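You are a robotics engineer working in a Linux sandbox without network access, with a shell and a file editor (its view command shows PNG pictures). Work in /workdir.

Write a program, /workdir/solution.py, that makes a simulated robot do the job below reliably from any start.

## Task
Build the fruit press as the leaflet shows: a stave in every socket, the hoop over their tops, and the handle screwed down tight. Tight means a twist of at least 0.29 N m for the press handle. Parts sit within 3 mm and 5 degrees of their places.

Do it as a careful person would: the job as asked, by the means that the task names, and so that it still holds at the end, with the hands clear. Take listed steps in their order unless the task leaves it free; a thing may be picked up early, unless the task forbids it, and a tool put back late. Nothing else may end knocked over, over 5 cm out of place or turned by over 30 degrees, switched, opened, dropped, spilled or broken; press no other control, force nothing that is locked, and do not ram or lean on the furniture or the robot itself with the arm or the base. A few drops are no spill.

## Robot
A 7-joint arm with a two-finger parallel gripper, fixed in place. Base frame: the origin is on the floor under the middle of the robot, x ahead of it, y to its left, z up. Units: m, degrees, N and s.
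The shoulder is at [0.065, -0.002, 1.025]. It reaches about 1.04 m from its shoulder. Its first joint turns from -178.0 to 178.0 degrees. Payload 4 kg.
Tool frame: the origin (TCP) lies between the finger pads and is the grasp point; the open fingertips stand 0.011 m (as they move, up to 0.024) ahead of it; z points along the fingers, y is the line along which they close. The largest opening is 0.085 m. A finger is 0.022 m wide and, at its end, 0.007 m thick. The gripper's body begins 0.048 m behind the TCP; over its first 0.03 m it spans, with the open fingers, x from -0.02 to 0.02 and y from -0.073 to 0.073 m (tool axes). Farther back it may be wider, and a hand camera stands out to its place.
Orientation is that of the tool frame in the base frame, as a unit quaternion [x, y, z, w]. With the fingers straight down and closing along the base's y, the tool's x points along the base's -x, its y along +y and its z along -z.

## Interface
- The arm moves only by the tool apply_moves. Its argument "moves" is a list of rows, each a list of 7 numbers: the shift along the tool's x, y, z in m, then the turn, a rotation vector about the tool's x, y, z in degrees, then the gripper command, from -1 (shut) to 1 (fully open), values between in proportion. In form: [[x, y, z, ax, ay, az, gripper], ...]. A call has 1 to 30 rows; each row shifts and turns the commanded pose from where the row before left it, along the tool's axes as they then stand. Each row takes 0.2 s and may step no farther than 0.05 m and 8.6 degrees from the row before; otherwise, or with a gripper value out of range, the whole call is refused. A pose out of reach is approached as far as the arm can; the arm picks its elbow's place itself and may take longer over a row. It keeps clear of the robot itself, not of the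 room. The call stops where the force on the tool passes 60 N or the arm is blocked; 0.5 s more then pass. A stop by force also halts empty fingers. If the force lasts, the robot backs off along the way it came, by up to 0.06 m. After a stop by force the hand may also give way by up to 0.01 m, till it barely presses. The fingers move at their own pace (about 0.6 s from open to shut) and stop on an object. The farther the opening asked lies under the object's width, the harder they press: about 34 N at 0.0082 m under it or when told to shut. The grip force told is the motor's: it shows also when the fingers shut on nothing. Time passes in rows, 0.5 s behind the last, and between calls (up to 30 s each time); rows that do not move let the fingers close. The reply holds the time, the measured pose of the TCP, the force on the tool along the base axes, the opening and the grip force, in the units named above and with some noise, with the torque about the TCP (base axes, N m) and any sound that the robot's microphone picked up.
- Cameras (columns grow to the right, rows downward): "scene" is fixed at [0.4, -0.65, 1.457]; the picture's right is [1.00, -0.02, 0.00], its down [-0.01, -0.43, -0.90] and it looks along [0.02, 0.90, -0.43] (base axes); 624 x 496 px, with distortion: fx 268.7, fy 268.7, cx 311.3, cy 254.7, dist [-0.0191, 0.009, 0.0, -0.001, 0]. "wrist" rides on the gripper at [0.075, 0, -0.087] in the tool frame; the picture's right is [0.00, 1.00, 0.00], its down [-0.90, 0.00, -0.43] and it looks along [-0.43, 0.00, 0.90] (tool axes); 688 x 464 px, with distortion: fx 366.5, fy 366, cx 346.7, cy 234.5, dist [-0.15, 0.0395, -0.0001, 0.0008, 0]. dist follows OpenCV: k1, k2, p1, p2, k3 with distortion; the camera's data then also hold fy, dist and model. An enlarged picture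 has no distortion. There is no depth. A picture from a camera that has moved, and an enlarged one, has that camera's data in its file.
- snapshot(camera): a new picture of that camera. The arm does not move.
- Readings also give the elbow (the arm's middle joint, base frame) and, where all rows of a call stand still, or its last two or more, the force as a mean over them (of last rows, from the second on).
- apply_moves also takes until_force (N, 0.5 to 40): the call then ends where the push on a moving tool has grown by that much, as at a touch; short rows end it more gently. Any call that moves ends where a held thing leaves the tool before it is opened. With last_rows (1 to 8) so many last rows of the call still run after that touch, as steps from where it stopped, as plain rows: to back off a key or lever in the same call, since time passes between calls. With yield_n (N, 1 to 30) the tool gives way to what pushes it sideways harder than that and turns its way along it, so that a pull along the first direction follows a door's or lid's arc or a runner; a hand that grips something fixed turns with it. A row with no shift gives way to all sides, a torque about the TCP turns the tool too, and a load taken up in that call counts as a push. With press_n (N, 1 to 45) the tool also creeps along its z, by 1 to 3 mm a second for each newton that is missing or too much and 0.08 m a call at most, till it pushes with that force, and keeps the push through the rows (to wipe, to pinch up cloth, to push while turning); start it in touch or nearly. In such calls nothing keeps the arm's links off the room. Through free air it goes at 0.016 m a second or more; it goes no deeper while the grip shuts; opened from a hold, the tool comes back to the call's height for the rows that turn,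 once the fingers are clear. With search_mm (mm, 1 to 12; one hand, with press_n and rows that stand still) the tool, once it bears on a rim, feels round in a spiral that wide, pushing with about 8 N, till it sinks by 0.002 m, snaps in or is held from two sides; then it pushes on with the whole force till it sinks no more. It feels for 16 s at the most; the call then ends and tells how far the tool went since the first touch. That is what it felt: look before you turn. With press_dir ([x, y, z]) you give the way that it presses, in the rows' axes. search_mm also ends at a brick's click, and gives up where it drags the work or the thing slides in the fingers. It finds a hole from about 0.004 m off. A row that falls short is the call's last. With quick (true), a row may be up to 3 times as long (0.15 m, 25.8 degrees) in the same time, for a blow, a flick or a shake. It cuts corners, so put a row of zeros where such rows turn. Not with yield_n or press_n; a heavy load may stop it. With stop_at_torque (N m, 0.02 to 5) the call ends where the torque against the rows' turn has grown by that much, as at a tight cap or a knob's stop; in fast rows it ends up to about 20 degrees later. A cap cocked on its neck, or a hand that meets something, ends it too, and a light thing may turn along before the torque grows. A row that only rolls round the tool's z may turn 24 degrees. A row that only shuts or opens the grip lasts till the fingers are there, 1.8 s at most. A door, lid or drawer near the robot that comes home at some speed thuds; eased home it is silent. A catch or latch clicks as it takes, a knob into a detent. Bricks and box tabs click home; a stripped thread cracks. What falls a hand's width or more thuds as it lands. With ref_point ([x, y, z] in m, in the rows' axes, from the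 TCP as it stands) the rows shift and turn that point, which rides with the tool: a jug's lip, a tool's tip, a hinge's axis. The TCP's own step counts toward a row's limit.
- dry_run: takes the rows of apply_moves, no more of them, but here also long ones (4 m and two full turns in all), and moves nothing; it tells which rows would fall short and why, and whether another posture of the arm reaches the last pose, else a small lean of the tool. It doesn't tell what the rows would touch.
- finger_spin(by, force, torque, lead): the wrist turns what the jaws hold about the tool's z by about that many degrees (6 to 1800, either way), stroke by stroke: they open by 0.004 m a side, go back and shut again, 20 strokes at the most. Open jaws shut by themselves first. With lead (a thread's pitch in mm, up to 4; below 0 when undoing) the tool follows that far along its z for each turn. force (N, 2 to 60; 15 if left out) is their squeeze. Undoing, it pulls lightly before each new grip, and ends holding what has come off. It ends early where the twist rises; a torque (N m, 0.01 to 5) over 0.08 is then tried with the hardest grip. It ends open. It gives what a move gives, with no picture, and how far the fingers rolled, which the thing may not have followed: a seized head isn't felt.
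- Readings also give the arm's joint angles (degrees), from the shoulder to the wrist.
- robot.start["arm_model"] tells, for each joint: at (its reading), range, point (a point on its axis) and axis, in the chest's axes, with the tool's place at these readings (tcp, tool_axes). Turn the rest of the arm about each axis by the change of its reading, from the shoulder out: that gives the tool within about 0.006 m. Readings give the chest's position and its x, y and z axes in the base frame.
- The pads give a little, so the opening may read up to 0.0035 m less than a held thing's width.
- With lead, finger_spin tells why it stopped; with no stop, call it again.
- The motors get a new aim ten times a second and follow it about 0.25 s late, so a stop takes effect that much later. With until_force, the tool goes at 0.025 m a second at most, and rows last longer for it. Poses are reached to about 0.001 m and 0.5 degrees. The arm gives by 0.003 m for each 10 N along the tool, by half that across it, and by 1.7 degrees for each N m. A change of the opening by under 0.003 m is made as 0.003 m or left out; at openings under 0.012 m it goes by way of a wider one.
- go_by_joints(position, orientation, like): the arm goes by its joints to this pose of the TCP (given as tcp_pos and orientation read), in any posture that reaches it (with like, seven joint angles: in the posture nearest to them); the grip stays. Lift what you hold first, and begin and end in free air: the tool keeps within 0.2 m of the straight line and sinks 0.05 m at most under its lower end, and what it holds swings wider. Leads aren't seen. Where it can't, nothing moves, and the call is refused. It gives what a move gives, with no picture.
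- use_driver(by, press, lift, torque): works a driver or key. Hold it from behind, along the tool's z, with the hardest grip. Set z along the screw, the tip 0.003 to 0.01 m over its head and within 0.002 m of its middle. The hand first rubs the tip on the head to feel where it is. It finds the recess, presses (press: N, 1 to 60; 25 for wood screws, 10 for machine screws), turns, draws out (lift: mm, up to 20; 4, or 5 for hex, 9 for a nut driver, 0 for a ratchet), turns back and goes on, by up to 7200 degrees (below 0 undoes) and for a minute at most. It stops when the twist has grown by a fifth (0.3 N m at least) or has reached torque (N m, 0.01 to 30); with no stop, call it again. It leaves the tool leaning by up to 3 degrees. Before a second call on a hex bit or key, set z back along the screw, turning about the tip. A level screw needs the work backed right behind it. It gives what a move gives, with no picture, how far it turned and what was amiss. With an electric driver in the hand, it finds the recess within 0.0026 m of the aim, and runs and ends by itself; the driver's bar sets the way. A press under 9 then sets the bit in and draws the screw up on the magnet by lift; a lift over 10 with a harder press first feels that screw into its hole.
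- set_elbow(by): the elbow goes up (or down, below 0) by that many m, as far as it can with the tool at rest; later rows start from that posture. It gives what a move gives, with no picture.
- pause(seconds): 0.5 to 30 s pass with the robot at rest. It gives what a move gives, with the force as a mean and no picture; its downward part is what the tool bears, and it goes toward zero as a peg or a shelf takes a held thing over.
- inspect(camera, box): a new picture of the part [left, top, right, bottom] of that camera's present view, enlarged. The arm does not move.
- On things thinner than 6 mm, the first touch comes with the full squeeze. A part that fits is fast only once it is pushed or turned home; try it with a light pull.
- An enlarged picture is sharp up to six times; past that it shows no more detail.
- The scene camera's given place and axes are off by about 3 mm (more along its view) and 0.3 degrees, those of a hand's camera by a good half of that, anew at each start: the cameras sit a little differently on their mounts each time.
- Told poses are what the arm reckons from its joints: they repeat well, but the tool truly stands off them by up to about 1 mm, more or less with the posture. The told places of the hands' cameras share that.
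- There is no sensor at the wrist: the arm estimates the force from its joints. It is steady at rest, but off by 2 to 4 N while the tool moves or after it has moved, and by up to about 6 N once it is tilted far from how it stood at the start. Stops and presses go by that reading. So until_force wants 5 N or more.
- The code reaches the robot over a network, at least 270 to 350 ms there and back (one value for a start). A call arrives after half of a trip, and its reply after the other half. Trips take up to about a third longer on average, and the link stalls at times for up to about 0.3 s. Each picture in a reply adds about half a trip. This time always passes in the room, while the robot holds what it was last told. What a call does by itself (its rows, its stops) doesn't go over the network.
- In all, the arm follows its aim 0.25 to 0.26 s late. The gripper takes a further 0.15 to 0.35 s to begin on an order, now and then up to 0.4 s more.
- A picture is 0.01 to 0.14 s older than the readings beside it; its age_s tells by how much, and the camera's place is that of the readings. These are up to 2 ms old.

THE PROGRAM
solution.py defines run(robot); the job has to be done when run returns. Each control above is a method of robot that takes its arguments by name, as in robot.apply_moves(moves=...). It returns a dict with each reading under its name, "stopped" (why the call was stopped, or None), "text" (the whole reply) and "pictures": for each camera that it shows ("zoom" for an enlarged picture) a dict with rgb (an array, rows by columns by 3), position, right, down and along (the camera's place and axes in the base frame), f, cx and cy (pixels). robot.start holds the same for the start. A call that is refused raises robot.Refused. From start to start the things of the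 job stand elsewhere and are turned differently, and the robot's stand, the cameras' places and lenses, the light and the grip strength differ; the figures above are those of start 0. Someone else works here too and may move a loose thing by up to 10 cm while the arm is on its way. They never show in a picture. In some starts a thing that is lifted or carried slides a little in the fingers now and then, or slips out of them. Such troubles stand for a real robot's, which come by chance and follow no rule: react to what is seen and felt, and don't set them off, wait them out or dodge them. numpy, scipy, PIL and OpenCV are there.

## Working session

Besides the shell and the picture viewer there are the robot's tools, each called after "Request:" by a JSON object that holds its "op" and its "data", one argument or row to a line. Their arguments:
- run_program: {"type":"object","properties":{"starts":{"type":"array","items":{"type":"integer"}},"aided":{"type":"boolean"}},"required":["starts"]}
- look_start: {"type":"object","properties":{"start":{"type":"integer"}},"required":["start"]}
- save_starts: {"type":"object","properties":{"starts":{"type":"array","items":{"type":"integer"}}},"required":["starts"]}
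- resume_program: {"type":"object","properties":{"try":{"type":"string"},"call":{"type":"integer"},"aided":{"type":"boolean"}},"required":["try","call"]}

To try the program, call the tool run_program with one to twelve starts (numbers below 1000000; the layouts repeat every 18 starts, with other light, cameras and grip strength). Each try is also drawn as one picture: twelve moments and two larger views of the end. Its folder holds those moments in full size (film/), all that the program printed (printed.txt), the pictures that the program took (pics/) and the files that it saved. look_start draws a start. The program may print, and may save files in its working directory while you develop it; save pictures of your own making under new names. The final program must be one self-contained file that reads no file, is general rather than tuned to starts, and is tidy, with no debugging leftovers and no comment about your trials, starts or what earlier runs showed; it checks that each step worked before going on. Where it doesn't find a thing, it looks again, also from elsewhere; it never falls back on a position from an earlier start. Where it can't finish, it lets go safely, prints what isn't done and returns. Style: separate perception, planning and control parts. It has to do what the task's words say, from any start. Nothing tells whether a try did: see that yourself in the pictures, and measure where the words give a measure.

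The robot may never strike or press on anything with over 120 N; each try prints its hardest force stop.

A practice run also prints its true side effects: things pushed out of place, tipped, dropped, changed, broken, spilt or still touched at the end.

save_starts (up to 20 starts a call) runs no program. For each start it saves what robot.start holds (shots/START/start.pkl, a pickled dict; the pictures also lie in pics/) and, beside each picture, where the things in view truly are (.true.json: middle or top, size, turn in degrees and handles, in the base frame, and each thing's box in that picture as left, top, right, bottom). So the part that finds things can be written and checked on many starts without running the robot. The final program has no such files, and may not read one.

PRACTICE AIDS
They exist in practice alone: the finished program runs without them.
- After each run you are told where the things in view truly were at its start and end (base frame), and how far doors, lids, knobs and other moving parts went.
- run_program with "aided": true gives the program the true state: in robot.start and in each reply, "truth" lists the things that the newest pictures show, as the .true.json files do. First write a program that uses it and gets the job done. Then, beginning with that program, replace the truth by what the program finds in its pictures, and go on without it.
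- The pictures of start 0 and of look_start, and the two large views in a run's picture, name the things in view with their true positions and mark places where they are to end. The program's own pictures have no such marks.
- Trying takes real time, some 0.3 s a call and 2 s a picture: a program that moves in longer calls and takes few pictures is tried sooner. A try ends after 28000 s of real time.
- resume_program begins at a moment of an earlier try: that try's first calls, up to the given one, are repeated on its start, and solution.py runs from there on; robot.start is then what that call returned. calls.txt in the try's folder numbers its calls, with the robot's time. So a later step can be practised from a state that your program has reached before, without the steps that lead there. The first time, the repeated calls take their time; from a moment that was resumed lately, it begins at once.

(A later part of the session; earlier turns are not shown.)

```bash
cd /workdir; cat src/5_job.py
```

```text
# =====================================================================================
# The job
# =====================================================================================

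TIGHT = 0.6  # N m; twice what is asked, as the arm only estimates the twist
IN_PLACE = 0.45  # the share of a part's edges that a picture must show in its seat


class Job:
    """Carries the steps out and checks each of them."""

    def __init__(self, robot):
        self.robot = robot
        self.arm = Arm(robot)
        self.eyes = Eyes(robot, self.arm)
        self.kin = Kinematics(robot.start)
        self.world = World()
        self.planner = Planner(self.kin, self.world)
        self.held = None
        self.tight = False

    # ---- getting about and looking

    def travel(self, goal):
        """Takes the hand through free air to an Approach's entry."""
        if goal is None:
            raise NoWay("no pose within reach is clear")
        for _ in range(4):
            solids = hand_solids(self.arm.gap) + (part_solids(self.held.kind, self.held.frame) if self.held else ())
            stops = self.planner.route(self.arm.q, goal, solids, self.held is not None)
            if stops is None or not self.planner.allowed(goal.q):
                break
            try:
                for tool, q in stops:
                    self.swing(tool, q)
                return
            except self.robot.Refused:
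                log("refused", q)  #DEV
                self.planner.barred.append(q)
        self.planner.barred.append(goal.q)
        raise NoWay("no clear way was found")

    def swing(self, tool, q, splits=3):
        """One straight move of the joints; one that the robot refuses is made in halves."""
        try:
            if self.arm.by_joints(tool, q):
                raise Setback("the arm was stopped on its way")
        except self.robot.Refused:
            log("  split", self.arm.q, q)  #DEV
            if not splits:
                raise
            halfway = (self.arm.q + q) / 2
            self.swing(self.kin.chain(halfway)[0], halfway, splits - 1)
            self.swing(tool, q, splits - 1)

    def in_hand(self):
        return Thing(self.held.kind, self.arm.tool @ self.held.frame)

    def look(self):
        """Takes a wide picture and brings the list of loose parts up to date. Gives it and the parts in it."""
        view = self.eyes.wide()
        hidden = view.hidden(self.world.press_pieces() + (self.in_hand().pieces() if self.held else []))
        things = find_things(view, self.world.table, hidden)
        self.world.take_in(view, hidden, things)
        show("look", view, things, hidden)  #DEV
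        return view, things

    def go_to_see(self, point, distance, sides=None, slant=0):
        """Aims the hand camera at a point; tells whether it got there.

        sides are the ways in which it may look, as angles from the line of reach, the wanted one first.
        """
        headings = None if sides is None else bearing(point - self.kin.shoulder) + np.array(sides)
        for _ in range(2):
            try:
                self.travel(self.planner.viewpoint(point, distance, self.arm.q, self.arm.gap, self.held, headings, slant))
                return True
            except NoWay:
                pass
        return False

    def look_around(self, point):
        """Pictures of a place from above and from all sides within reach."""
        if self.held is None and self.arm.opening < FULL_OPENING:
            self.go_to_see(point, 0.4)
            if self.planner.is_clear(self.arm.aim, FULL_OPENING):
                self.arm.open(FULL_OPENING)
        s = 1 if self.arm.q[6] > 0 else -1
        stations = ((None, 0), ((90 * s, 60 * s), 30), ((0, 25, -25), 35), ((-90 * s, -60 * s), 30), ((-150 * s,), 20))
        return [self.look()[0] for sides, slant in stations if self.go_to_see(point, 0.4, sides, slant)]

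    def seek_pan(self):
        """The rough middle of the pan's rim, from the scene camera or else from a sweep of the hand camera."""
        middle = spot_pan(self.eyes.scene())
        for heading in (60, 30, 0, -30, -60):
            if middle is None:
                tool = pose(self.kin.shoulder + direction(heading) * 0.45 + Z * 0.14, attitude(heading, 40))
                self.swing(tool, self.kin.postures(tool)[0])
                middle = spot_pan(self.eyes.wide())
        if middle is None:
            raise Setback("the pan was not found")
        return middle

    def study_pan(self):
        """Finds the pan, and measures it and the hand camera's mounting from several sides."""
        world = self.world
        world.pan = pose(self.seek_pan() - Z * (RIM_TOP - 0.03))
        s = 1 if self.arm.q[6] > 0 else -1
        wides, closes = [], []
        for sides, distance, slant in (((125, 105, 45), 0.42, 0), ((90, 70), 0.33, 35), ((0,), 0.38, 10),
                                       ((-90, -70), 0.33, 35), ((-90, -70, -45), 0.33, 0)):
            if not any(self.go_to_see(apply(world.pan, Z * RIM_TOP), distance, [s * side], slant) for side in sides):
                continue
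            self.arm.hold_still(1)
            wide = self.eyes.wide()
            if not wides:
                around = np.vstack([circle(r, 0, 200) for r in np.arange(0.12, 0.3, 0.02)])
                around = apply(world.pan, around[around @ unit(world.pan[:3, 3] * [1, 1, 0]) < 0.05])
                self.eyes.white = white_balance(wide.picture, wide.project(around))
            pan = find_pan(wide, world.pan if wides else None)
            if pan is not None:
                world.pan = pan
                wides.append(wide)
                closes.append(self.eyes.enlarged(wide, apply(pan, circle(PAN_RADIUS, RIM_TOP))))
        if len(closes) < 3:
            raise Setback("the pan was not recognised")
        self.eyes.mount, pan = calibrate(closes, world.pan)
        for view in wides + closes:
            view.remount(self.eyes.mount)
        world.pan = face_spout(wides, pan)
        world.leaflet = find_leaflet(wides, pan)
        log("mount", self.eyes.mount, "pan", P(self.world.pan), "leaflet", None if self.world.leaflet is None else P(self.world.leaflet), "white", self.eyes.white)  #DEV
        for view in closes:  #DEV
            log("  view", P(fit_pan(view, self.world.pan, spread=(5, 5, 5, 2))[0]))  #DEV

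    def survey(self, stations):
        """Pictures of the table at places given as (to the left of, behind) the pan."""
        pan = self.world.pan[:3, 3]
        back = direction(bearing(pan)) if self.world.leaflet is None else self.world.leaflet[:3, 0]
        return [self.look()[0] for left, behind in stations
                if self.go_to_see(pan + np.cross(Z, back) * left + back * behind, 0.48)]

    def examine(self, place):
        point = np.r_[place[:2], self.world.table + 0.03]
        log("examine", (point * 1000).round(), [k.name for k in self.world.missing()])  #DEV
        self.world.reconcile(self.look_around(point), point)
        log("  missing", [k.name for k in self.world.missing()])  #DEV

    def take_stock(self, place=None):
        """Looks for the parts not accounted for: round a place, over the table, at odd patches and in the pan."""
        world = self.world
        if place is not None:
            self.examine(place)
        for stations in (((0.38, 0.03), (0.38, -0.16), (0.0, -0.2), (-0.36, -0.16), (-0.36, 0.06)),
                         ((-0.56, 0.0), (-0.2, -0.3), (0.2, -0.3), (0.56, 0.0))):
            if world.missing():
                for odd in world.unexplained(self.survey(stations))[:3] + [world.pan[:3, 3]]:
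                    if world.missing():
                        self.examine(odd)
        if world.area is None:
            world.note_area()
        log("loose", [(t.kind.name, t.middle[:2].round(3).tolist()) for t in self.world.loose])  #DEV

    def pan_in(self, view, guess, reach=0.003):
        """The pan's pose as a picture shows it near a guess, and the number of edges that bear it out."""
        in_front = self.world.press_pieces(guess)[1:] + (self.in_hand().pieces() if self.held else [])
        pan, share, count = fit_pan(view, guess, reach, in_front, spread=(10, 10, 0.001, 3))
        log("  pan", (pan - guess)[:3, 3] * 1000, round(wrap(bearing(pan[:3, 0]) - bearing(guess[:3, 0])), 2), round(share, 2), count)  #DEV
        return pan, count if share > 0.6 and count > 25 else 0

    def locate_pan(self):
        """Looks at the pan from a little way off; if it has moved, measures it anew from two more sides."""
        world, found, views = self.world, [], []
        for sides in (None, (90, 60), (-90, -60)):
            rim = apply(world.pan, Z * RIM_TOP)
            if not self.go_to_see(rim, 0.38, sides, 25):
                continue
            view = self.eyes.wide()
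            show("pan", view, (), None, world.pan)  #DEV
            pan, count = self.pan_in(view, world.pan)
            if count and not found and apart(pan, world.pan) < 0.0025:
                return
            middle = None if count else spot_pan(view)
            if middle is not None:
                middle = view.on_level(view.project(middle), rim[2]) - Z * RIM_TOP
                pan, count = max((self.pan_in(view, pose(middle, turn(Z * yaw) @ world.pan[:3, :3]), 0.012)
                                  for yaw in range(-15, 15, 5)), key=lambda fit: fit[1])
            if count:
                world.pan = pan
                found.append(pan)
                views.append(view)
        if not found:
            raise Setback("the pan was not found again")
        world.pan = face_spout(views, rigid(np.mean(found[-2:], 0)), all_pieces(world.press_parts()))

    def check_hold(self, view, enough=0.92):
        """Measures how the held part sits in the fingers; tells whether the picture showed that."""
        frame, share = fit_hold(view, self.held, enough)
        pads, d = Z * (fingertip(self.arm.gap) - 0.01), frame @ inverse(self.held.frame)  #DEV
        log("  hold", (apply(d, pads) - pads) * 1000, turn_vector(d[:3, :3]), round(share, 2))  #DEV
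        show("hold", view, [Thing(self.held.kind, view.tool @ frame)], None, self.world.pan)  #DEV
        if share > 0.55:
            self.held = Thing(self.held.kind, frame)
        return share > 0.55

    # ---- taking, bringing and letting go

    def take(self, kind, tilts):
        """Picks up a loose part of a kind with one of the tilts, moving it to a handier place first if need be."""
        for _ in range(5):
            if not self.world.of_kind(kind):
                self.take_stock()
            how, plan, thing = self.planner.fetch(kind, tilts, self.arm.q)
            if how is None:
                break
            if how == "drag":
                self.drag(plan, thing)
                continue
            self.pick_up(plan, thing)
            if how == "use":
                return
            self.put_down(self.planner.handier_place(self.held, tilts, self.arm.q, self.arm.gap))
        raise Setback(f"no {kind.name} can be taken", next((t.middle for t in self.world.of_kind(kind)), None))

    def go_to_part(self, plan, thing):
        """Goes to a plan's entry and looks whether the part is still there. Gives the part and the way as seen."""
        world = self.world
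        if abs(self.arm.opening - plan.opening) > 0.002:
            self.arm.open(plan.opening)
        self.travel(plan)
        view, things = self.look()
        hidden = world.explained(view, thing) | hidden_by_pan(view, world.pan, thing)
        seen, share = sighting(view, thing.kind, thing.frame, hidden, 0.006)
        log("  seen", (seen.middle - thing.middle) * 1000, turn_vector(seen.frame[:3, :3] @ thing.frame[:3, :3].T)[2].round(1), round(share, 2), presence(view, seen, hidden))  #DEV
        show("seen", view, [seen], hidden)  #DEV
        world.forget(thing)
        rivals = [sighting(view, t.kind, t.frame, hidden, 0.002)[1] for t in things
                  if same_part(t, seen) and np.linalg.norm(t.middle - seen.middle) > 0.004]
        way = [seen.frame @ inverse(thing.frame) @ tool for tool in plan.way]
        if (share < max([0.55] + rivals) or shown_gone(view, seen, hidden)
                or Obstacles(world).room(way[-1], hand_solids(plan.opening)) < 0):
            log("  rivals", rivals, Obstacles(self.world).room(way[-1], hand_solids(plan.opening)))  #DEV
            raise Setback(f"the {thing.kind.name} does not lie as it did", thing.middle)
        return seen, way

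    def pick_up(self, plan, thing):
        """Grips a part, lifts it clear and looks whether it sits in the fingers as it should."""
        arm, kind = self.arm, thing.kind
        log("take", kind.name, (thing.middle * 1000).round(), "tilt", round(180 - lean(plan.tool)), "q", plan.q.round(), "cost", round(plan.cost, 1))  #DEV
        seen, way = self.go_to_part(plan, thing)
        stopped = arm.line(way[1], way[-1], speed=0.025, until_force=10)
        width = STAVE_THICK if kind is STAVE and abs(way[-1][:3, 1] @ seen.frame[:3, 1]) > 0.7 else kind.grip_width
        if not stopped and arm.grip(width):
            frame = inverse(arm.aim) @ seen.frame
            self.held = Thing(kind, frame if kind is HOOP else shifted(frame, -Y * apply(frame, kind.middle)[1]))
            care = {"until_force": 12, "speed": 0.025} if apart(pose(seen.middle), self.world.pan) < 0.13 else {}
            out = self.planner.way_out(self.held, arm.aim, arm.q)
            if not arm.line(*out, **care) and fit_hold(self.eyes.wide(), self.held, 0.6)[1] > 0.5:
                return
            arm.line(*out[-2::-1], way[-1], speed=0.025, until_force=8)
        self.release(plan.opening)
        arm.line(way[0])
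        raise Setback(f"the fingers did not get a good hold of the {kind.name}", thing.middle)

    def drag(self, plan, thing):
        """Drags a part over the table under the fingertips, and looks where it has got to."""
        log("drag", thing.kind.name, (thing.middle * 1000).round(), ((plan.tool - plan.entry)[:3, 3] * 1000).round(), "tilt", round(180 - lean(plan.tool)))  #DEV
        _, way = self.go_to_part(plan, thing)
        stroke = (way[-1] - way[0])[:3, 3] * [1, 1, 0]
        if not self.arm.line(way[1], shifted(way[-1], Z * 0.002 - stroke), speed=0.025, until_force=8):
            self.arm.wipe(stroke, 7)
        self.arm.rise(0.06, speed=0.06)
        self.examine(thing.middle + stroke)

    def put_down(self, plan):
        """Sets the held part on the table as planned, and draws the hand back."""
        self.travel(plan)
        thing = Thing(self.held.kind, plan.tool @ self.held.frame)
        log("put", P(thing.frame), "q", plan.q.round(), "cost", round(plan.cost, 1))  #DEV
        self.check_hold(self.look()[0])
        if self.lower(thing.frame, [(0.006, 0.025), (-0.001, 0.008)], 6) > 0.005:
            self.arm.rise(0.03)
            raise Setback(f"the {thing.kind.name} met something before the table")
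        self.release(plan.opening)
< truncated lines 285-306 >
...offset, yaws, self.arm.q, opening)
            self.travel(plan)
            log("bring", self.held.kind.name, "q", plan.q.round(), "cost", round(plan.cost, 1))  #DEV
            chosen = plan.tool @ self.held.frame
            view = self.eyes.wide()
            self.check_hold(view)
            pan, count = self.pan_in(view, world.pan)
            if count > 70 and apart(pan, world.pan) < 0.0025:
                return pan @ inverse(world.pan) @ chosen, plan.opening
            in_front = self.in_hand().pieces() + [apply(world.pan, PAN_PIECES[1])]
            if located or (count <= 70 and wood_in_place(view, world.press_parts(), in_front)):
                return chosen, plan.opening
            self.locate_pan()

    def release(self, opening):
        self.arm.open(opening)
        self.held = None

    def over(self, seat, height):
        """The tool pose that holds the part at a height over a seat."""
        return shifted(seat, Z * height) @ inverse(self.held.frame)

    def height_over(self, seat):
        return (self.in_hand().frame - seat)[2, 3]

    def lower(self, seat, legs, force):
        """Lowers the held part toward a seat by (height, speed) legs, until it bears. Gives the height left."""
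        heights, speeds = zip(*legs)
        self.arm.line(*[self.over(seat, height) for height in heights], speed=speeds, until_force=force)
        log("  down", P(inverse(seat) @ self.in_hand().frame), self.arm.force)  #DEV
        return self.height_over(seat)

    def fit_in(self, seat, legs, force, home):
        """Lowers the held part to less than home over its seat, feeling for the way wherever it bears before that.

        Gives the height left. Where it finds no way, it lifts the part off again.
        """
        hover = self.arm.aim[2, 3]
        seat = shifted(seat, SPOIL())  #DEV
        height = self.lower(seat, legs, force)
        for _ in range(4):
            if not home < height < legs[0][0]:
                break
            self.arm.feel_in(9)
            log("  felt", P(inverse(seat) @ self.in_hand().frame), (self.in_hand().frame - seat)[:3, 3] * 1000, self.arm.force)  #DEV
            if self.height_over(seat) > height - 0.0015:
                break
            seat = shifted(seat, (self.in_hand().frame - seat)[:3, 3] * [1, 1, 0])
            self.arm.rise(0.003, speed=0.02)
            log("  eased", (self.arm.aim - self.arm.tool)[:3, 3] * 1000, self.arm.force)  #DEV
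            height = self.lower(seat, legs[-1:], force)
        if height > home:
            self.arm.rise(hover - self.arm.aim[2, 3], speed=0.05)
            raise Setback(f"the {self.held.kind.name} did not go home")
        return height

    def peck_in(self, seat, mouth):
        """Lowers the held stave into a socket of that depth; where it bears on the mouth, tries again beside it."""
        arm = self.arm
        seat = shifted(seat, SPOIL())  #DEV
        above = shifted(arm.aim, (seat - self.in_hand().frame)[:3, 3] * [1, 1, 0]
                        + Z * max(mouth + 0.006 - self.height_over(seat), 0))
        if not arm.line(above, speed=0.025, until_force=10):
            for aside in [0 * X, *(direction(angle) * 0.0018 for angle in (90, 270, 0, 180))]:
                height = self.lower(seat @ pose(aside), [(mouth + 0.004, 0.02), (-0.004, 0.01)], 10)
                if height < 0.008:
                    return
                if not mouth - 0.005 < height < mouth + 0.003:
                    break
                arm.rise(0.006, speed=0.03)
        arm.rise(above[2, 3] + 0.005 - arm.aim[2, 3], speed=0.05)
        raise Setback("the stave did not go into its socket")

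    def confirm(self):
        """Looks whether the part that was just let go sits in its place, and counts it as built in."""
        world = self.world
        seat, view = world.placed(world.due), self.eyes.wide()
        share = world.share_seen([view], world.due)
        log("  confirm", round(share, 2))  #DEV
        show("after", view, [seat])  #DEV
        if share < IN_PLACE:
            raise Setback(f"the {seat.kind.name} is not seen in its place", seat.middle)
        world.build_in()

    # ---- the steps

    def draw_pan_near(self, pull):
        """Slides the empty pan toward the robot by its spindle."""
        arm = self.arm
        plan = self.planner.spindle_grasp(arm.q)
        arm.open(0.04)
        self.travel(plan)
        gripped = not arm.line(plan.tool, speed=0.025, until_force=8) and arm.grip(2 * SPINDLE_RADIUS)
        if gripped:
            arm.line(shifted(plan.tool, pull), speed=0.015, until_force=25)
        log("pulled", gripped, pull * 1000, (arm.tool - plan.tool)[:3, 3] * 1000, arm.force)  #DEV
        arm.open(plan.opening)
        arm.line(arm.aim @ pose(-Z * 0.07))
        if not gripped:
            raise Setback("the fingers missed the spindle")
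        self.world.pan = shifted(self.world.pan, pull)

    def thread_on(self, part):
        """Lowers a plate, block or collar down the spindle onto what is there."""
        top = SPINDLE_TOP - part.frame[2, 3]
        if self.held is None:
            tilts = (0, 15, 30, 36, 42, 50, 56, 62)
            self.take(part.kind, self.planner.usable_tilts(self.world.placed(part), top + 0.02, tilts, self.arm.q))
        seat, opening = self.bring(part.frame, Z * (top + 0.02), Planner.HEADINGS)
        self.fit_in(seat, [(top + 0.005, 0.025), (-0.003, 0.01)], 7, 0.004)
        self.release(opening)
        self.arm.line(self.arm.aim @ pose(-Z * 0.07))
        self.confirm()

    def set_stave(self, part):
        """Stands a stave on its end, takes it again by its top and puts it into a socket."""
        for _ in range(3):
            if self.held is None:
                self.take(STAVE, {35: 0.0, 30: 0.1, 40: 0.1, 25: 0.4, 45: 0.3, 52: 0.8})
            if self.held.frame[2, 2] > 0:
                self.held = self.held.flipped()
            if self.held.frame[2, 2] < -0.96 and self.arm.held_width == STAVE_THICK:
                break
            self.put_down(self.planner.standing_place(self.held, self.arm.q))
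        else:
            raise Setback("no stave could be taken by its top")
        depth = RING_TOP - PAN_FLOOR
        seat, opening = self.bring(part.frame, Z * (depth + 0.014) - Y * 0.022, (0, 180), STAVE_THICK + 0.008)
        self.peck_in(seat, depth)
        self.release(opening)
        self.arm.rise(0.04)
        self.confirm()

    def lay_hoop(self, part):
        """Lays the hoop over the staves' tops."""
        rise = SPINDLE_TOP + 0.018 - HOOP_SEAT
        if self.held is None:
            self.take(HOOP, self.planner.usable_tilts(self.world.placed(part), rise, (20, 30, 40, 50, 58), self.arm.q))
        seat, opening = self.bring(part.frame, Z * rise, Planner.HEADINGS, HOOP.grip_width + 0.008)
        self.fit_in(seat, [(0.022, 0.025), (-0.003, 0.006)], 8, 0.003)
        self.release(opening)
        self.arm.line(self.arm.aim @ pose(-Z * 0.07), speed=0.06)
        self.confirm()

    def start_handle(self, part):
        """Sets the handle on the spindle's thread and gives it its first half turn."""
        world = self.world
        top = SPINDLE_TOP - HANDLE_SEAT
        if self.held is None:
            self.take(HANDLE, {0: 0.0})
        heading = bearing(world.pan[:3, 3] - self.kin.shoulder) + 90
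        yaw = heading - bearing(attitude(0) @ self.held.frame[:3, 0]) - bearing(world.pan[:3, 0])
        seat, _ = self.bring(pose(Z * HANDLE_SEAT), Z * (top + 0.02), [yaw])
        self.fit_in(seat, [(top + 0.004, 0.025), (0.004, 0.005)], 5, THREAD_LENGTH + 0.004)
        self.arm.roll(180, 6, THREAD_PITCH, self.held.frame @ pose(rotation=turn(X * 180)), stop_at_torque=0.4)
        log("  started", P(inverse(seat) @ self.in_hand().frame), self.arm.force)  #DEV
        part.frame[:3, :3] = turn(Z * bearing((inverse(world.pan) @ self.in_hand().frame)[:3, 0]))
        self.release(HANDLE.grip_width + 0.012)
        self.arm.rise(0.03)
        self.confirm()

    def sight_handle(self):
        """Goes above the handle on the spindle and measures how it is turned. Gives the correction, or None."""
        world, arm = self.world, self.arm
        handle = world.press_parts()[-1]
        if apart(arm.aim, handle.frame) > 0.015 or lean(arm.aim) < 170:
            away = bearing(world.pan[:3, 3] - self.kin.shoulder)
            above = pinch(handle.middle, away, 0, HANDLE.grip_width, handle.frame[2, 3] + 0.04)
            arm.open(HANDLE.grip_width + 0.012)
            self.travel(self.planner.choose([Approach([above], arm.opening, 0.0)], arm.q, Obstacles(world)))
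        view = self.eyes.wide()
        angle = handle_turn(view, handle)
        world.built[-1].frame[:3, :3] = turn(Z * (angle or 0)) @ world.built[-1].frame[:3, :3]
        show("handle", view, world.press_parts()[-1:])  #DEV
        return angle

    def grip_handle(self):
        """Winds the wrist back above the handle, and takes it by its hub. Gives the stroke that is then free."""
        world, arm = self.world, self.arm
        handle = world.press_parts()[-1]
        away = bearing(world.pan[:3, 3] - self.kin.shoulder)
        heading = away + 90 + wrap(bearing(handle.frame[:3, 0]) - away - 90 + 40, 180) - 40
        tool = pinch(handle.middle, heading, 0, HANDLE.grip_width, handle.frame[2, 3] + 0.005)
        back = wrap(heading - away) - wrap(bearing(arm.aim[:3, 0]) - away + 30) + 30
        if abs(back) > 1:
            arm.roll(-back, 23)
        if arm.line(shifted(tool, Z * 0.024), tool, speed=0.025, until_force=8) or not arm.grip(HANDLE.grip_width):
            arm.open(HANDLE.grip_width + 0.012)
            arm.line(shifted(tool, Z * 0.03))
            raise Setback("the fingers missed the handle's hub")
        return heading - away + 90

    def screw_handle(self):
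        """Turns the handle down, stroke by stroke, until it twice withstands the tightening torque."""
        world, arm = self.world, self.arm
        for _ in range(16):
            self.sight_handle()
            stroke = max(self.grip_handle(), 60)
            before = arm.aim
            tight = (arm.roll(stroke, 12, THREAD_PITCH * stroke / 360, stop_at_torque=0.25)
                     and arm.roll(50, 2, stop_at_torque=TIGHT) and arm.roll(44, 2, stop_at_torque=TIGHT))
            turned = (bearing(before[:3, 0]) - bearing(arm.aim[:3, 0]) + 10) % 360 - 10
            frame = turned_about(np.zeros(3), -Z * turned) @ world.built[-1].frame
            frame[2, 3] = max(frame[2, 3] - THREAD_PITCH * turned / 360, HANDLE_SEAT)
            world.built[-1].frame = frame
            log("  stroke", round(turned), tight, P(frame), arm.force, (arm.aim - arm.tool)[:3, 3] * 1000, arm.q)  #DEV
            arm.open(HANDLE.grip_width + 0.012)
            arm.rise(0.028)
            if tight and frame[2, 3] > HANDLE_SEAT + 0.003:
                raise Setback("the handle binds above its seat")
            if tight:
                self.tight = True
                self.sight_handle()
                return
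        raise Setback("the handle did not get tight")

    def inspect_press(self):
        """Takes the hand clear, and looks from the side whether hoop and handle sit in their places."""
        world = self.world
        if self.go_to_see(apply(world.pan, Z * HOOP_SEAT), 0.3, None, 45):
            view = self.eyes.wide()
            show("final", view, world.press_parts()[-3:])  #DEV
            log("final", np.array([world.share_seen([view], part) for part in world.built]))  #DEV
            for part in world.built:
                if part.kind in (HOOP, HANDLE) and world.share_seen([view], part) < IN_PLACE:
                    raise Setback(f"the last look does not show the {part.kind.name} in its place")

    # ---- the whole

    def install(self, part):
        if part not in self.world.built:
            self.world.due = part
            {STAVE: self.set_stave, HOOP: self.lay_hoop, HANDLE: self.start_handle}.get(part.kind, self.thread_on)(part)

    def recover(self, trouble, again):
        """Finds out how things stand after a setback; a part that is still held the second time is laid aside."""
        place = getattr(trouble, "place", None)
        if again:
            self.planner.barred.clear()
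        if self.held is not None and self.arm.held_width is None:
            place = self.in_hand().middle
            self.release(self.arm.gap + 0.01)
            self.arm.rise(0.04, speed=0.025, until_force=10)
        elif self.held is not None and again:
            place = self.lay_aside()
        if place is not None:
            self.take_stock(place)

    def attempt(self, step, *args):
        """Carries a step out, trying it again after a setback or a picture that made no sense."""
        troubles = []
        self.planner.barred.clear()
        while len(troubles) < 12:
            try:
                if troubles:
                    self.recover(troubles[-1], len(troubles) % 2 == 0)
                step(*args)
                mark(self, f"{len(self.world.built):02d}")  #DEV
                return
            except (Setback, self.robot.Refused, ValueError, IndexError, cv2.error) as trouble:
                troubles.append(trouble)
                print(f"Setback: {trouble}.")
                log("SETBACK", trouble if isinstance(trouble, Setback) else __import__("traceback").format_exc())  #DEV
                mark(self, f"setback{_S['n']}")  #DEV
        raise troubles[-1]

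    def build(self):
        self.attempt(self.study_pan)
        pull = self.planner.pan_pull()
        if pull is not None:
            self.attempt(self.draw_pan_near, pull)
            self.attempt(self.study_pan)
        self.attempt(self.take_stock)
        for part in self.planner.order_of_work():
            self.attempt(self.install, part)
        self.attempt(self.screw_handle)
        self.arm.rise(0.06)
        self.inspect_press()

    def withdraw(self):
        """Sets down whatever is held and takes the hand clear."""
        with suppress(Exception):
            self.attempt(lambda: self.held and self.lay_aside())
        with suppress(Exception):
            if self.held:
                self.arm.rise(self.world.table + 0.03 - self.arm.aim[2, 3], speed=0.025, until_force=6)
                self.release(self.arm.gap + 0.012)
            if not self.planner.is_clear(self.arm.aim, self.arm.gap) or self.arm.aim[2, 3] < self.world.table + 0.15:
                self.arm.rise(0.08, speed=0.025, until_force=10)

    def undone(self):
        left = [f"{self.world.left(kind)} x {kind.name}" for kind in KINDS if self.world.left(kind)]
        return ["the closing check"] if self.tight else left + ["tightening the handle"]


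def run(robot):
    job = Job(robot)
    try:
        job.build()
        print("The press is built and its handle is tight.")
    except Exception as trouble:
        job.withdraw()
        print(f"Stopped: {trouble}. Not done: {', '.join(job.undone())}.")
```

```bash
cd /workdir; grep -n "take handle" runs/038_start1101/log.txt; n=$(grep -n "take handle" runs/038_start1101/log.txt | head -1 | cut -d: -f1); sed -n "$n,$((n+60))p" runs/038_start1101/log.txt | cut -c1-220
```

```text
323:[685 1474s] take handle [437. -63. 752.] tilt 0 q [ -9.  29.   0. 116.  -0.  35.  32.] cost 0.9
331:[706 1528s] take handle [416.  -7. 752.] tilt 0 q [  -1.   27.    0.  121.   -0.   32. -150.] cost 1.2
[685 1474s] take handle [437. -63. 752.] tilt 0 q [ -9.  29.   0. 116.  -0.  35.  32.] cost 0.9
[689 1484s]   seen [-1.62 -0.09  0.  ] -0.1 0.88 0.9413859774091788
[694 1494s]    ! go_by_joints stopped: the held thing left the tool; the commanded pose is now the measured one
[694 1494s] SETBACK a part slipped out of the fingers
[694 1494s] MARK setback694
[696 1498s] examine [460. -55. 770.] ['handle']
[706 1528s]   missing []
[706 1528s] loose [('handle', [0.416, -0.007])]
[706 1528s] take handle [416.  -7. 752.] tilt 0 q [  -1.   27.    0.  121.   -0.   32. -150.] cost 1.2
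[709 1535s]   seen [0.09 0.35 0.  ] -0.3 0.68 0.9208464747176722
[715 1556s] bring handle q [ 1. 40.  0. 58.  0. 82. 90.] cost 1.4
[716 1556s]   hold [ 0.71 -0.53  5.07] [ 0.05  0.11 -0.09] 0.71
[716 1556s]   pan [0.12 0.24 0.  ] -0.0 1.0 31
[716 1556s]   wood 10731 0.92
[717 1563s]   down [0.3 0.1 3.7] yaw -0.1 lean 0.1 [ 1.4  0.9 -3.8]
[718 1570s]   started [1.8 0.8 2.1] yaw 179.7 lean 0.5 [ 5.  -1.4 -5.3]
[721 1572s]     seat [-0.24 -0.81 -0.35  0.75 -0.37 -0.44] 232
[721 1572s]   confirm 0.43
[721 1572s] SETBACK the handle is not seen in its place
[721 1572s] MARK setback721
[721 1572s] examine [642.  11. 770.] ['handle']
[731 1599s]     seat [ 0.22 -0.15 -0.18  0.21  0.33 -0.38] 140
[731 1599s]     seat [ 0.2   2.08 -2.06 -3.02 -0.04 -0.48] 153
[731 1599s]     seat [ 0.65  0.13  0.52  0.02  0.54 -0.03] 175
[731 1599s]     seat [ 0.27 -1.71 -1.61  2.93  0.42 -0.86] 159
[731 1599s]   missing ['handle']
[741 1618s] examine [642.  11. 770.] ['handle']
[749 1642s]     seat [ 0.07 -0.02 -0.15 -0.12  0.11 -0.41] 142
[749 1642s]     seat [ 0.2  -0.65 -0.52  0.99  0.12 -0.43] 159
[749 1642s]     seat [ 0.25  0.44  0.39  0.03  0.17 -0.59] 175
[749 1642s]     seat [ 0.3   1.92 -1.95 -2.78  0.03 -0.43] 151
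[749 1642s]   missing ['handle']
[757 1667s] examine [642.  11. 770.] ['handle']
[765 1692s]     seat [ 0.23 -0.19 -0.16  0.21  0.37 -0.41] 142
[765 1692s]     seat [ 0.24  2.05 -2.05 -2.93 -0.01 -0.45] 148
[765 1692s]     seat [ 0.49  0.1   0.4   0.02  0.29 -0.1 ] 176
[765 1692s]     seat [ 0.22 -0.54 -0.45  0.72  0.28 -0.47] 162
[765 1692s]   missing ['handle']
[765 1692s] loose []
[775 1710s] examine [642.  11. 770.] ['handle']
[783 1735s]     seat [ 0.28 -0.05 -0.13 -0.13  0.4  -0.44] 143
[783 1735s]     seat [ 0.2  -0.6  -0.52  0.86  0.17 -0.39] 161
[783 1735s]     seat [ 0.15  0.23  0.2   0.23  0.04 -0.48] 173
[783 1735s]     seat [-0.02  1.94 -1.99 -2.77 -0.22 -0.47] 153
[783 1735s]   missing ['handle']
[791 1759s] examine [642.  11. 770.] ['handle']
[799 1785s]     seat [ 0.37 -0.16 -0.16  0.16  0.54 -0.41] 142
[799 1785s]     seat [ 0.13  1.91 -2.   -2.84  0.07 -0.47] 154
[799 1785s]     seat [ 0.54  0.13  0.42 -0.06  0.38 -0.12] 177
[799 1785s]     seat [ 0.37 -1.72 -1.65  2.78  0.56 -0.82] 159
[799 1785s]   missing ['handle']
[799 1785s] loose []
[799 1785s] SETBACK no handle can be taken
[799 1785s] MARK setback799
[809 1803s] examine [642.  11. 770.] ['handle']
[817 1828s]     seat [ 0.12  0.11 -0.1  -0.36  0.2  -0.3 ] 141
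[817 1828s]     seat [ 0.05 -0.65 -0.53  0.71  0.08 -0.4 ] 158
[817 1828s]     seat [ 0.22  0.37  0.33  0.12  0.18 -0.5 ] 175
[817 1828s]     seat [ 0.24  1.98 -2.01 -2.9   0.03 -0.37] 152
[817 1828s]   missing ['handle']
[825 1852s] examine [642.  11. 770.] ['handle']
```

```bash
cd /workdir; grep -n "^def \|^class \|    def " src/2_perception.py
```

```text
5:def told_camera(picture):
9:class View:
13:    def __init__(self, picture, white=np.ones(3), mount=np.zeros(6), tool=None, gap=None):
23:    def remount(self, mount):
27:    def _ideal(self, points):
31:    def _to_pixels(self, xy):
39:    def project(self, points):
42:    def on_level(self, pixels, height):
51:    def scale(self, point):
55:    def sample(self, image, pixels, outside=0.0):
58:    def channel(self, name):
69:    def contrast(self, pixels, normals):
76:    def colour_mask(self, colour):
83:    def hull(self, vertices):
87:    def cover(self, pieces, grow=0):
98:    def hidden(self, pieces=()):
103:    def box_around(self, points, border=8):
110:def white_balance(picture, pixels=None):
122:class Edges:
129:    def misfit(self, view, frame):
133:def find_edges(view, channel, frame, points, normals, reach, hidden):
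157:def level_normals(view, frame, points, outward):
166:def outline(view, kind, frame):
194:def solve(misfit, x, spread, tolerance):
209:def narrowing(first, last=2.5):
214:def fit_outline(sights, kind, pose_of, spread, reach):
223:    def misfits(v):
239:def slid(frame, middle):
244:def tumbled(frame, pivot):
249:def blobs(mask, least):
257:def footprint(view, border, height):
266:def pan_edges():
283:def spot_pan(view):
299:def match_pan(view, frame, reach, hidden):
304:def moved_pan(frame, x):
308:def fit_pan(view, frame, reach=0.003, in_front=(), spread=(5, 5, 0.3, 2)):
321:def wood_in_place(view, parts, in_front):
330:def find_pan(view, known=None):
345:def calibrate(views, frame):
350:    def misfit(v, matches):
364:def face_spout(views, frame, in_front=()):
383:def find_leaflet(views, pan):
407:def guesses(view, colour, border, table):
409:    def lying(kind, height, rotation):
430:def sighting(view, kind, frame, hidden, reach):
439:def hoop_spokes(view, frame, hidden):
448:def find_hoop(view, table, hidden):
475:def find_things(view, table, hidden):
495:def presence(view, thing, hidden):
507:def shown_gone(view, thing, hidden):
514:def behind_pan(view, pan, points):
524:def hidden_by_pan(view, pan, thing):
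531:def fit_freely(sights, pan, thing):
543:def likely_poses(sights, pan, kind, near):
548:    def evidence(points):
552:    def merit(places, turns):
580:def find_stray(sights, pan, kind, near):
593:def sharp_edges(view, kind, frame):
611:def fit_hold(view, held, enough=0.92):
624:    def pose_of(x):
627:    def telling(pixels, normals):
630:    def refined(start):
646:    def merit(fit):
651:    def best_starts(slides, angles, count):
676:def seat_share(views, thing, spindle, others):
693:def handle_turn(view, handle):
698:    def merit(angle):
713:def same_part(a, b):
721:class World:
724:    def __init__(self):
729:    def table(self):
732:    def placed(self, part):
735:    def press_parts(self):
738:    def press_pieces(self, pan=None):
742:    def leaflet_pieces(self):
746:    def explained(self, view, but=None):
751:    def left(self, kind):
754:    def of_kind(self, kind):
758:    def missing(self):
761:    def askew(self, thing):
764:    def add(self, thing):
768:    def forget(self, thing):
771:    def on_table(self, point):
775:    def note_area(self):
780:    def plausible(self, point, beyond=0.2):
789:    def take_in(self, view, hidden, things):
803:    def reconcile(self, views, near):
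823:    def _adopt(self, views):
833:    def share_seen(self, views, part):
838:    def build_in(self):
842:    def unexplained(self, views):
```

```bash
cd /workdir; sed -n 55,250p src/2_perception.py; sed -n 495,512p src/2_perception.py; sed -n 672,860p src/2_perception.py
```

```text
    def sample(self, image, pixels, outside=0.0):
        return map_coordinates(image, [pixels[..., 1], pixels[..., 0]], output=np.float32, order=1, cval=outside)

    def channel(self, name):
        """An image that is high on things of the named colour."""
        if not self._channels:
            rgb = cv2.GaussianBlur(self.picture["rgb"].astype(np.float32), (0, 0), 0.7)
            r, g, b = np.moveaxis(rgb / self.white.astype(np.float32), -1, 0)
            light = np.log((r + g + b) / 3 + 8)
            self._channels = {"wood": (np.minimum(g, r) - b) / (g + b + 24), "red": (r - g) / (r + g + 16),
                              "light": light * 0.3, "dark": np.log(np.maximum(r, g) + 8) * -0.3,
                              "paint": r / 400}
        return self._channels[name]

    def contrast(self, pixels, normals):
        """How sharply the picture changes along the normals, per pixel."""
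        if self._slopes is None:
            self._slopes = [np.gradient(cv2.GaussianBlur(self.channel(name), (0, 0), 1.0)) for name in self.COLOURS]
        return np.linalg.norm([self.sample(across, pixels) * normals[..., 0] + self.sample(down, pixels) * normals[..., 1]
                               for down, across in self._slopes], axis=0)

    def colour_mask(self, colour):
        wood, red = self.channel("wood"), self.channel("red")
        if colour == "wood":
            glare = self.picture["rgb"][..., 0] > 240
            return (wood > 0.11) & ((red > 0.03) | glare) & (red < wood + 0.13)
        return (red > 0.17) & (red > wood + 0.13)

    def hull(self, vertices):
        """Indices of the vertices on a convex piece's outline, in order."""
        return cv2.convexHull(self._ideal(vertices).astype(np.float32), returnPoints=False)[:, 0]

    def cover(self, pieces, grow=0):
        """The pixels that convex pieces cover."""
        mask = np.zeros(self.size, np.uint8)
        steps = np.linspace(0, 1, 6, endpoint=False)[None, :, None]
        for piece in pieces:
            if ((piece - self.place) @ self.axes[:, 2]).max() > 0.02:
                xy = self._ideal(piece)[self.hull(piece)]
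                xy = (xy[:, None] + steps * (np.roll(xy, -1, 0) - xy)[:, None]).reshape(-1, 2)
                cv2.fillPoly(mask, [np.round(self._to_pixels(xy) * 4).astype(np.int32)], 1, shift=2)
        return cv2.dilate(mask, np.ones((2 * grow + 1,) * 2, np.uint8)) if grow else mask

    def hidden(self, pieces=()):
        """The pixels taken by the hand and by the given pieces."""
        hand = [] if self.tool is None else [apply(self.tool, piece) for piece in hand_in_sight(self.gap)]
        return self.cover(hand + list(pieces), grow=2)

    def box_around(self, points, border=8):
        pixels = self.project(points)
        low = np.clip(pixels.min(0) - border, 0, np.array(self.size[::-1]) - 40)
        high = np.clip(pixels.max(0) + border, low + 40, self.size[::-1])
        return [int(v) for v in (*low, *high)]


def white_balance(picture, pixels=None):
    """The colour cast, from the picture's nearly grey pixels (or from those among the given ones)."""
    rgb = cv2.blur(picture["rgb"].astype(np.float32), (5, 5))
    if pixels is not None:
        pixels = pixels[((pixels >= 0) & (pixels < rgb.shape[1::-1])).all(1)].astype(int)
        rgb = rgb[pixels[:, 1], pixels[:, 0]]
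    rgb = rgb.reshape(-1, 3)
    grey = rgb[(rgb.min(1) > np.maximum(50, 0.72 * rgb.max(1))) & (rgb.max(1) < 245)]
    return np.median(grey / grey.mean(1, keepdims=True), 0) if len(grey) > 50 else np.ones(3)


@dataclass
class Edges:
    """Model points, and the pixels and normals of the picture's edges that they were matched with."""
    points: np.ndarray
    pixels: np.ndarray
    normals: np.ndarray
    sought: int

    def misfit(self, view, frame):
        return ((view.project(apply(frame, self.points)) - self.pixels) * self.normals).sum(1)


def find_edges(view, channel, frame, points, normals, reach, hidden):
    """Looks along each image normal, up to reach pixels either way, for where the channel falls.

    With no channel, any change of colour or brightness counts.
    """
    pixels = view.project(apply(frame, points))
    steps = np.arange(-np.ceil(reach) - 2, np.ceil(reach) + 2.1, 0.5)
    lines = pixels[:, None] + steps[None, :, None] * normals[:, None]
    along = normals[:, None, ::-1] * [1, -1]
    values = [sum(view.sample(view.channel(name), lines + s * along) for s in (-1.5, 0, 1.5)) / 3
              for name in ([channel] if channel else View.COLOURS)]
    slopes = gaussian_filter1d(values, 2.0, order=1, axis=2)
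    blind = gaussian_filter1d(view.sample(hidden, lines, outside=1.0), 1.5, axis=1) > 0.05
    fall = np.where(blind, 0, -slopes[0] if channel else np.linalg.norm(slopes, axis=0))
    peaks = (fall[:, 1:-1] >= fall[:, :-2]) & (fall[:, 1:-1] > fall[:, 2:]) & ~blind[:, :-2] & ~blind[:, 2:]
    merit = np.where(peaks, fall[:, 1:-1], 0) / (1 + (steps[1:-1] / (reach + 2)) ** 2)
    rows, best = np.arange(len(points)), merit.argmax(1) + 1
    a, b, c = fall[rows, best - 1], fall[rows, best], fall[rows, best + 1]
    offset = steps[best] + 0.25 * np.clip((a - c) / np.minimum(a - 2 * b + c, -1e-9), -1, 1)
    in_sight = ~blind[:, len(steps) // 2]
    good = in_sight & (merit.max(1) > 0.004)
    return Edges(points[good], (pixels + offset[:, None] * normals)[good], normals[good], int(in_sight.sum()))


def level_normals(view, frame, points, outward):
    """Image normals of level edges whose low side lies toward outward (in the model's frame)."""
    pixels = view.project(apply(frame, points))
    along = view.project(apply(frame, points + np.cross(outward, Z) * 1e-4)) - pixels
    normals = unit(along[:, ::-1] * [1, -1])
    side = ((view.project(apply(frame, points + outward * 1e-4)) - pixels) * normals).sum(1)
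    return normals * np.where(side < 0, -1, 1)[:, None]


def outline(view, kind, frame):
    """Model points on a part's outline as the camera sees it, with outward image normals."""
    points, normals = [], []
    placed = [apply(frame, piece) for piece in kind.pieces]
    for i, piece in enumerate(kind.pieces):
        order = view.hull(placed[i])
        order = np.append(order, order[0])
        run = np.append(0, np.cumsum(np.linalg.norm(np.diff(view.project(placed[i][order]), axis=0), axis=1) + 1e-9))
        count = int(np.clip(run[-1] / 3, 24, 240))
        at = (np.arange(count) + 0.5) / count * run[-1]
        k = np.searchsorted(run, at) - 1
        edge = piece[order[k + 1]] - piece[order[k]]
        found = piece[order[k]] + edge * ((at - run[k]) / (run[k + 1] - run[k]))[:, None]
        pixels = view.project(apply(frame, found))
        along = view.project(apply(frame, found + unit(edge) * 1e-4)) - pixels
        keep = np.ones(count, bool)
        if len(placed) > 1:
            keep = view.sample(view.cover(placed[:i] + placed[i + 1:], grow=1), pixels) < 0.5
        points.append(found[keep])
        normals.append(unit(along[:, ::-1] * [1, -1])[keep])
    if kind is HOOP:
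        inward = -circle(1.0, 0.0, 120)
        wall_seen = ((apply(inverse(frame), view.place) + inward * kind.bore) * inward).sum(1) > 0
        points.append(-inward * kind.bore + np.outer(np.where(wall_seen, HOOP_LIP, kind.height), Z))
        normals.append(level_normals(view, frame, points[-1], inward))
    return np.vstack(points), np.vstack(normals)


def solve(misfit, x, spread, tolerance):
    """Robust least squares from x; spread is how far each unknown is expected to be from zero."""
    prior = 1 / np.asarray(spread, float) ** 2
    for _ in range(2):
        errors = misfit(x)
        slopes = np.stack([(misfit(x + e * 0.01) - errors) / 0.01 for e in np.eye(len(x))], 1)
        step = np.zeros(len(x))
        for widen in (4, 2, 1, 1, 1):
            weight = 1 / (1 + ((errors + slopes @ step) / (tolerance * widen)) ** 2) ** 2 / 4
            normal = slopes.T @ (slopes * weight[:, None]) + np.diag(prior)
            step = -np.linalg.solve(normal, slopes.T @ (weight * errors) + prior * x)
        x = x + step
    return x


def narrowing(first, last=2.5):
    """Search widths in pixels, halving from first to last."""
    return np.geomspace(max(first, last), last, 2 + int(np.log2(max(first / last, 1))))


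def fit_outline(sights, kind, pose_of, spread, reach):
    """Fits the unknowns of a part's pose to its outline in (view, hidden pixels) pairs.

    Gives the pose, and for each view how many points of the outline match and how many were sought.
    A last unknown takes up the pixel or so by which blur swells a bright part. A dark part runs into its shadow.
    """
    x = np.zeros(len(spread) + 1)
    scale = np.median([view.scale(apply(pose_of(x), kind.middle)) for view, _ in sights])

    def misfits(v):
        return [edges.misfit(view, pose_of(v)) + v[-1] for edges, (view, _) in zip(matches, sights)]

    for pixels in narrowing(reach * scale):
        frame = pose_of(x)
        matches = [find_edges(view, kind.colour, frame, *outline(view, kind, frame), pixels, hidden)
                   for view, hidden in sights]
        if sum(len(edges.points) for edges in matches) < 10:
            break
        x = solve(lambda v: np.concatenate(misfits(v)), x, (*spread, 0.3), pixels / 2)
    x[-1] = np.clip(x[-1], -1.2, 1.2)
    tolerance = max(1.2, 0.0006 * scale) * (2.5 if kind.colour == "dark" else 1)
    close = [np.sum(abs(errors) < tolerance) for errors in misfits(x)]
    return pose_of(x), np.array(close), np.array([edges.sought for edges in matches])


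def slid(frame, middle):
    """Poses got by sliding (mm) and turning (degrees) a thing on its level support."""
    return lambda x: shifted(turned_about(middle, Z * x[2]) @ frame, np.array([x[0], x[1], 0]) * MM)


def tumbled(frame, pivot):
    """Poses got by shifting (mm) and turning (degrees) a thing in any way."""
    return lambda x: shifted(turned_about(pivot, x[3:6]) @ frame, x[:3] * MM)


def blobs(mask, least):
    """Each connected patch of a mask as its filled picture and its border pixels."""
def presence(view, thing, hidden):
    """The share of a part's place in a picture that looks like the part; None where too little of it is in sight."""
    if thing.kind is HOOP:
        spokes = hoop_spokes(view, thing.frame, hidden)
        return spokes.mean() if len(spokes) > 15 and unit(view.place - thing.middle)[2] > 0.75 else None
    drawn = view.cover(thing.pieces())
    seen = (drawn > 0) & (hidden == 0)
    if seen.sum() < max(150, 0.5 * drawn.sum()) or view.sample(drawn, view.project(thing.middle[None]))[0] < 1:
        return None
    return view.colour_mask(thing.kind.colour)[seen].mean()


def shown_gone(view, thing, hidden):
    share = presence(view, thing, hidden)
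    return share is not None and share < 0.4


# ------------------------------------------------------------------ parts that have fallen anyhow
    x, share = max(fits, key=merit)
    return inverse(view.tool) @ pose_of(x), share


def seat_share(views, thing, spindle, others):
    """The share of a part's edges that pictures show in its place, give or take the play of its seat."""
    close = sought = 0
    pose_of = tumbled(thing.frame, thing.frame[:3, 3])
    for view in views:
        far = np.linalg.norm(thing.middle - view.place)
        hidden = view.hidden([spindle] + [piece for piece in others if np.linalg.norm(piece.mean(0) - view.place) < far])
        x = np.zeros(6)
        for reach in narrowing(0.003 * view.scale(thing.middle), 1.5):
            edges = find_edges(view, None, pose_of(x), *sharp_edges(view, thing.kind, pose_of(x)), reach, hidden)
            x = solve(lambda v: edges.misfit(view, pose_of(v)), x, (0.5, 0.5, 0.5, 1, 1, 1), (reach + 1) / 2)
        close += np.sum(abs(edges.misfit(view, pose_of(np.clip(x, -3, 3)))) < 1.2)
        sought += edges.sought
        log("    seat", x, edges.sought)  #DEV
    return close / max(sought, 30)


def handle_turn(view, handle):
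    """By how many degrees the handle on the spindle is turned from where it is thought to be; or None."""
    hidden, red = view.hidden(), view.colour_mask("red").astype(np.uint8)
    bar = np.array([[s * r, y, 0.02] for y in (0, -0.016, 0.016) for s in (-1, 1) for r in np.arange(0.02, 0.056, 0.004)])

    def merit(angle):
        pixels = view.project(apply(handle.frame @ pose(rotation=turn(Z * angle)), bar)).reshape(3, -1, 2)
        on, *beside = view.sample(red, pixels)
        return np.sum(on - np.mean(beside, 0)) - abs(angle) / 90

    frame = handle.frame @ pose(rotation=turn(Z * max(range(-90, 90, 3), key=merit)))
    seen, share = sighting(view, HANDLE, frame, hidden, 0.006)
    log("  handle", P(inverse(handle.frame) @ seen.frame), round(share, 2))  #DEV
    if share < 0.45 or apart(seen.frame, handle.frame) > 0.006:
        return None
    return wrap(bearing(seen.frame[:3, 0]) - bearing(handle.frame[:3, 0]), 180)


# ------------------------------------------------------------------ what is known

def same_part(a, b):
    """Whether two sightings are of one kind and take up the same room."""
    if a.kind is not b.kind:
        return False
    core = np.outer(np.linspace(0.05, 0.95, 10), Z * STAVE_LENGTH) if a.kind is STAVE else [a.kind.middle]
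    return part_solids(b.kind, b.frame)[0].distance(apply(a.frame, core)).min() < 0.002


class World:
    """The pan, the leaflet and the loose parts; in the pan's frame, the parts built in and the one that is due."""

    def __init__(self):
        self.pan = self.leaflet = self.area = self.due = None
        self.loose, self.built = [], []

    @property
    def table(self):
        return self.pan[2, 3]

    def placed(self, part):
        return Thing(part.kind, self.pan @ part.frame)

    def press_parts(self):
        return [self.placed(part) for part in self.built]

    def press_pieces(self, pan=None):
        """The convex pieces of pan, spindle and built-in parts, with the pan where it is or at another pose."""
        return [apply(self.pan if pan is None else pan, piece) for piece in (*PAN_PIECES, *all_pieces(self.built))]

    def leaflet_pieces(self):
        sheet = [(u * LEAFLET_DEPTH, s * (LEAFLET_WIDTH / 2 + 0.02), u * LEAFLET_HEIGHT) for u in (0, 1) for s in (-1, 1)]
        return [] if self.leaflet is None else [apply(self.leaflet, sheet)]

    def explained(self, view, but=None):
        """The pixels taken by the hand and by all that is known, but for the pan itself and for one loose part."""
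        others = [t for t in self.loose if but is None or not same_part(t, but)]
        return view.hidden(self.press_pieces()[1:] + self.leaflet_pieces() + all_pieces(others))

    def left(self, kind):
        return kind.count - sum(t.kind is kind for t in self.built)

    def of_kind(self, kind):
        """The loose parts of a kind: the surest sightings, and no more of them than are left."""
        return sorted((t for t in self.loose if t.kind is kind), key=lambda t: t.doubt)[:self.left(kind)]

    def missing(self):
        return [kind for kind in KINDS if len(self.of_kind(kind)) < self.left(kind)]

    def askew(self, thing):
        return askew(thing, self.table)

    def add(self, thing):
        self.forget(thing)
        self.loose.append(thing.right_way_up())

    def forget(self, thing):
        self.loose = [t for t in self.loose if not same_part(t, thing)]

    def on_table(self, point):
        """How far a point lies inside the part of the table where things were seen."""
        return cv2.pointPolygonTest(self.area, (float(point[0]), float(point[1])), True)

    def note_area(self):
        self.loose = [t for kind in KINDS for t in self.of_kind(kind)]
        points = all_pieces(self.loose) + self.press_pieces()
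        self.area = cv2.convexHull(np.vstack(points)[:, :2].astype(np.float32))

    def plausible(self, point, beyond=0.2):
        """Whether a part could lie at a point, at most that far beyond the known part of the table."""
        if np.linalg.norm(point - self.pan[:3, 3]) > 0.75 or (self.area is not None and self.on_table(point) < -beyond):
            return False
        if self.leaflet is None:
            return True
        x, y, _ = apply(inverse(self.leaflet), point)
        return x < 0 or (abs(y) > LEAFLET_WIDTH / 2 and x < 0.3)

    def take_in(self, view, hidden, things):
        """Adds what one picture shows, and forgets what it shows to be gone."""
        kept = []
        for old in sorted(self.loose, key=lambda t: np.linalg.norm(t.middle - view.place)):
            if not (shown_gone(view, old, hidden) and shown_gone(view, old, hidden | view.cover(all_pieces(kept)))):
                kept.append(old)
        for new in things:
            if self.left(new.kind) and self.plausible(new.middle, 0.2 if new.doubt < 1.0 else 0.0):
                twins = [old for old in kept if same_part(old, new)]
                better = [old for old in twins if old.doubt < 0.7 * new.doubt or self.askew(old)]
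                kept = [old for old in kept if old not in twins] + (better or [new])
        self.loose = kept
        self.loose = [t for t in kept if t.doubt < 1.0 or t in self.of_kind(t.kind)]

    def reconcile(self, views, near):
        """Checks the loose parts against pictures of a place from several sides, and seeks the missing ones there."""
        for old in sorted(self.loose, key=lambda t: -t.doubt):
            if old in self.loose and old.kind is not HOOP and np.linalg.norm(old.middle - near) < 0.3:
                thing, close, sought = fit_freely([(v, self.explained(v, old)) for v in views], self.pan, old)
                if np.sum(sought > 15) >= 2:
                    self.loose.remove(old)
                    if close.sum() > 0.6 * sought.sum():
                        self.add(thing)
                    if close.sum() < 0.75 * sought.sum() or self.askew(thing): log("  check", old.kind.name, (old.middle * 1000).round(), ((thing.middle - old.middle) * 1000).round(1), self.askew(thing), close, sought)  #DEV
        for kind in KINDS:
            for _ in range(0 if kind is HOOP else self.left(kind) - len(self.of_kind(kind))):
                sights = [(v, self.explained(v) | v.cover(self.press_pieces()[:kind is HANDLE], 5)) for v in views]
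                thing = find_stray(sights, self.pan, kind, near)
                if thing is None or not self.plausible(thing.middle):
                    break
                self.add(thing)
        if self.due is not None:
            self._adopt(views)

    def _adopt(self, views):
        """Counts the part that is due as built in, if it turns out to be in its place."""
        seat = self.placed(self.due)
        there = [t for t in self.loose if t.kind is seat.kind and np.linalg.norm(t.middle - seat.middle) < 0.004
                 and (t.kind is not STAVE or lean(t.frame) < 5)]
        enough = 0.72 if seat.kind is HOOP else 0.6
        if there or (seat.kind in self.missing() and self.share_seen(views, self.due) > enough):
            self.forget(seat)
            self.build_in()

    def share_seen(self, views, part):
        """The share of its edges that pictures show of a part in its place in the press."""
        others = all_pieces(self.placed(other) for other in self.built if other is not part)
        return seat_share(views, self.placed(part), apply(self.pan, PAN_PIECES[1]), others)

    def build_in(self):
        self.built.append(self.due)
        self.due = None

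    def unexplained(self, views):
        """The places on the table where pictures show wood or paint that no known part accounts for, largest first."""
        patches = []
        for view in views:
            hidden = cv2.dilate(self.explained(view) | view.cover(self.press_pieces()), np.ones((7, 7), np.uint8))
            for _, border in blobs((view.colour_mask("wood") | view.colour_mask("red")) & (hidden == 0), 60):
                middle, length, width, _ = footprint(view, border, self.table + 0.012)
                if length < 0.3 and width > 0.008 and self.plausible(middle, 0.12):
                    patches.append((length * width, middle))
        places = []
        for _, middle in sorted(patches, key=lambda patch: -patch[0]):
            if all(np.linalg.norm(middle - other) > 0.1 for other in places):
                places.append(middle)
        return places
```

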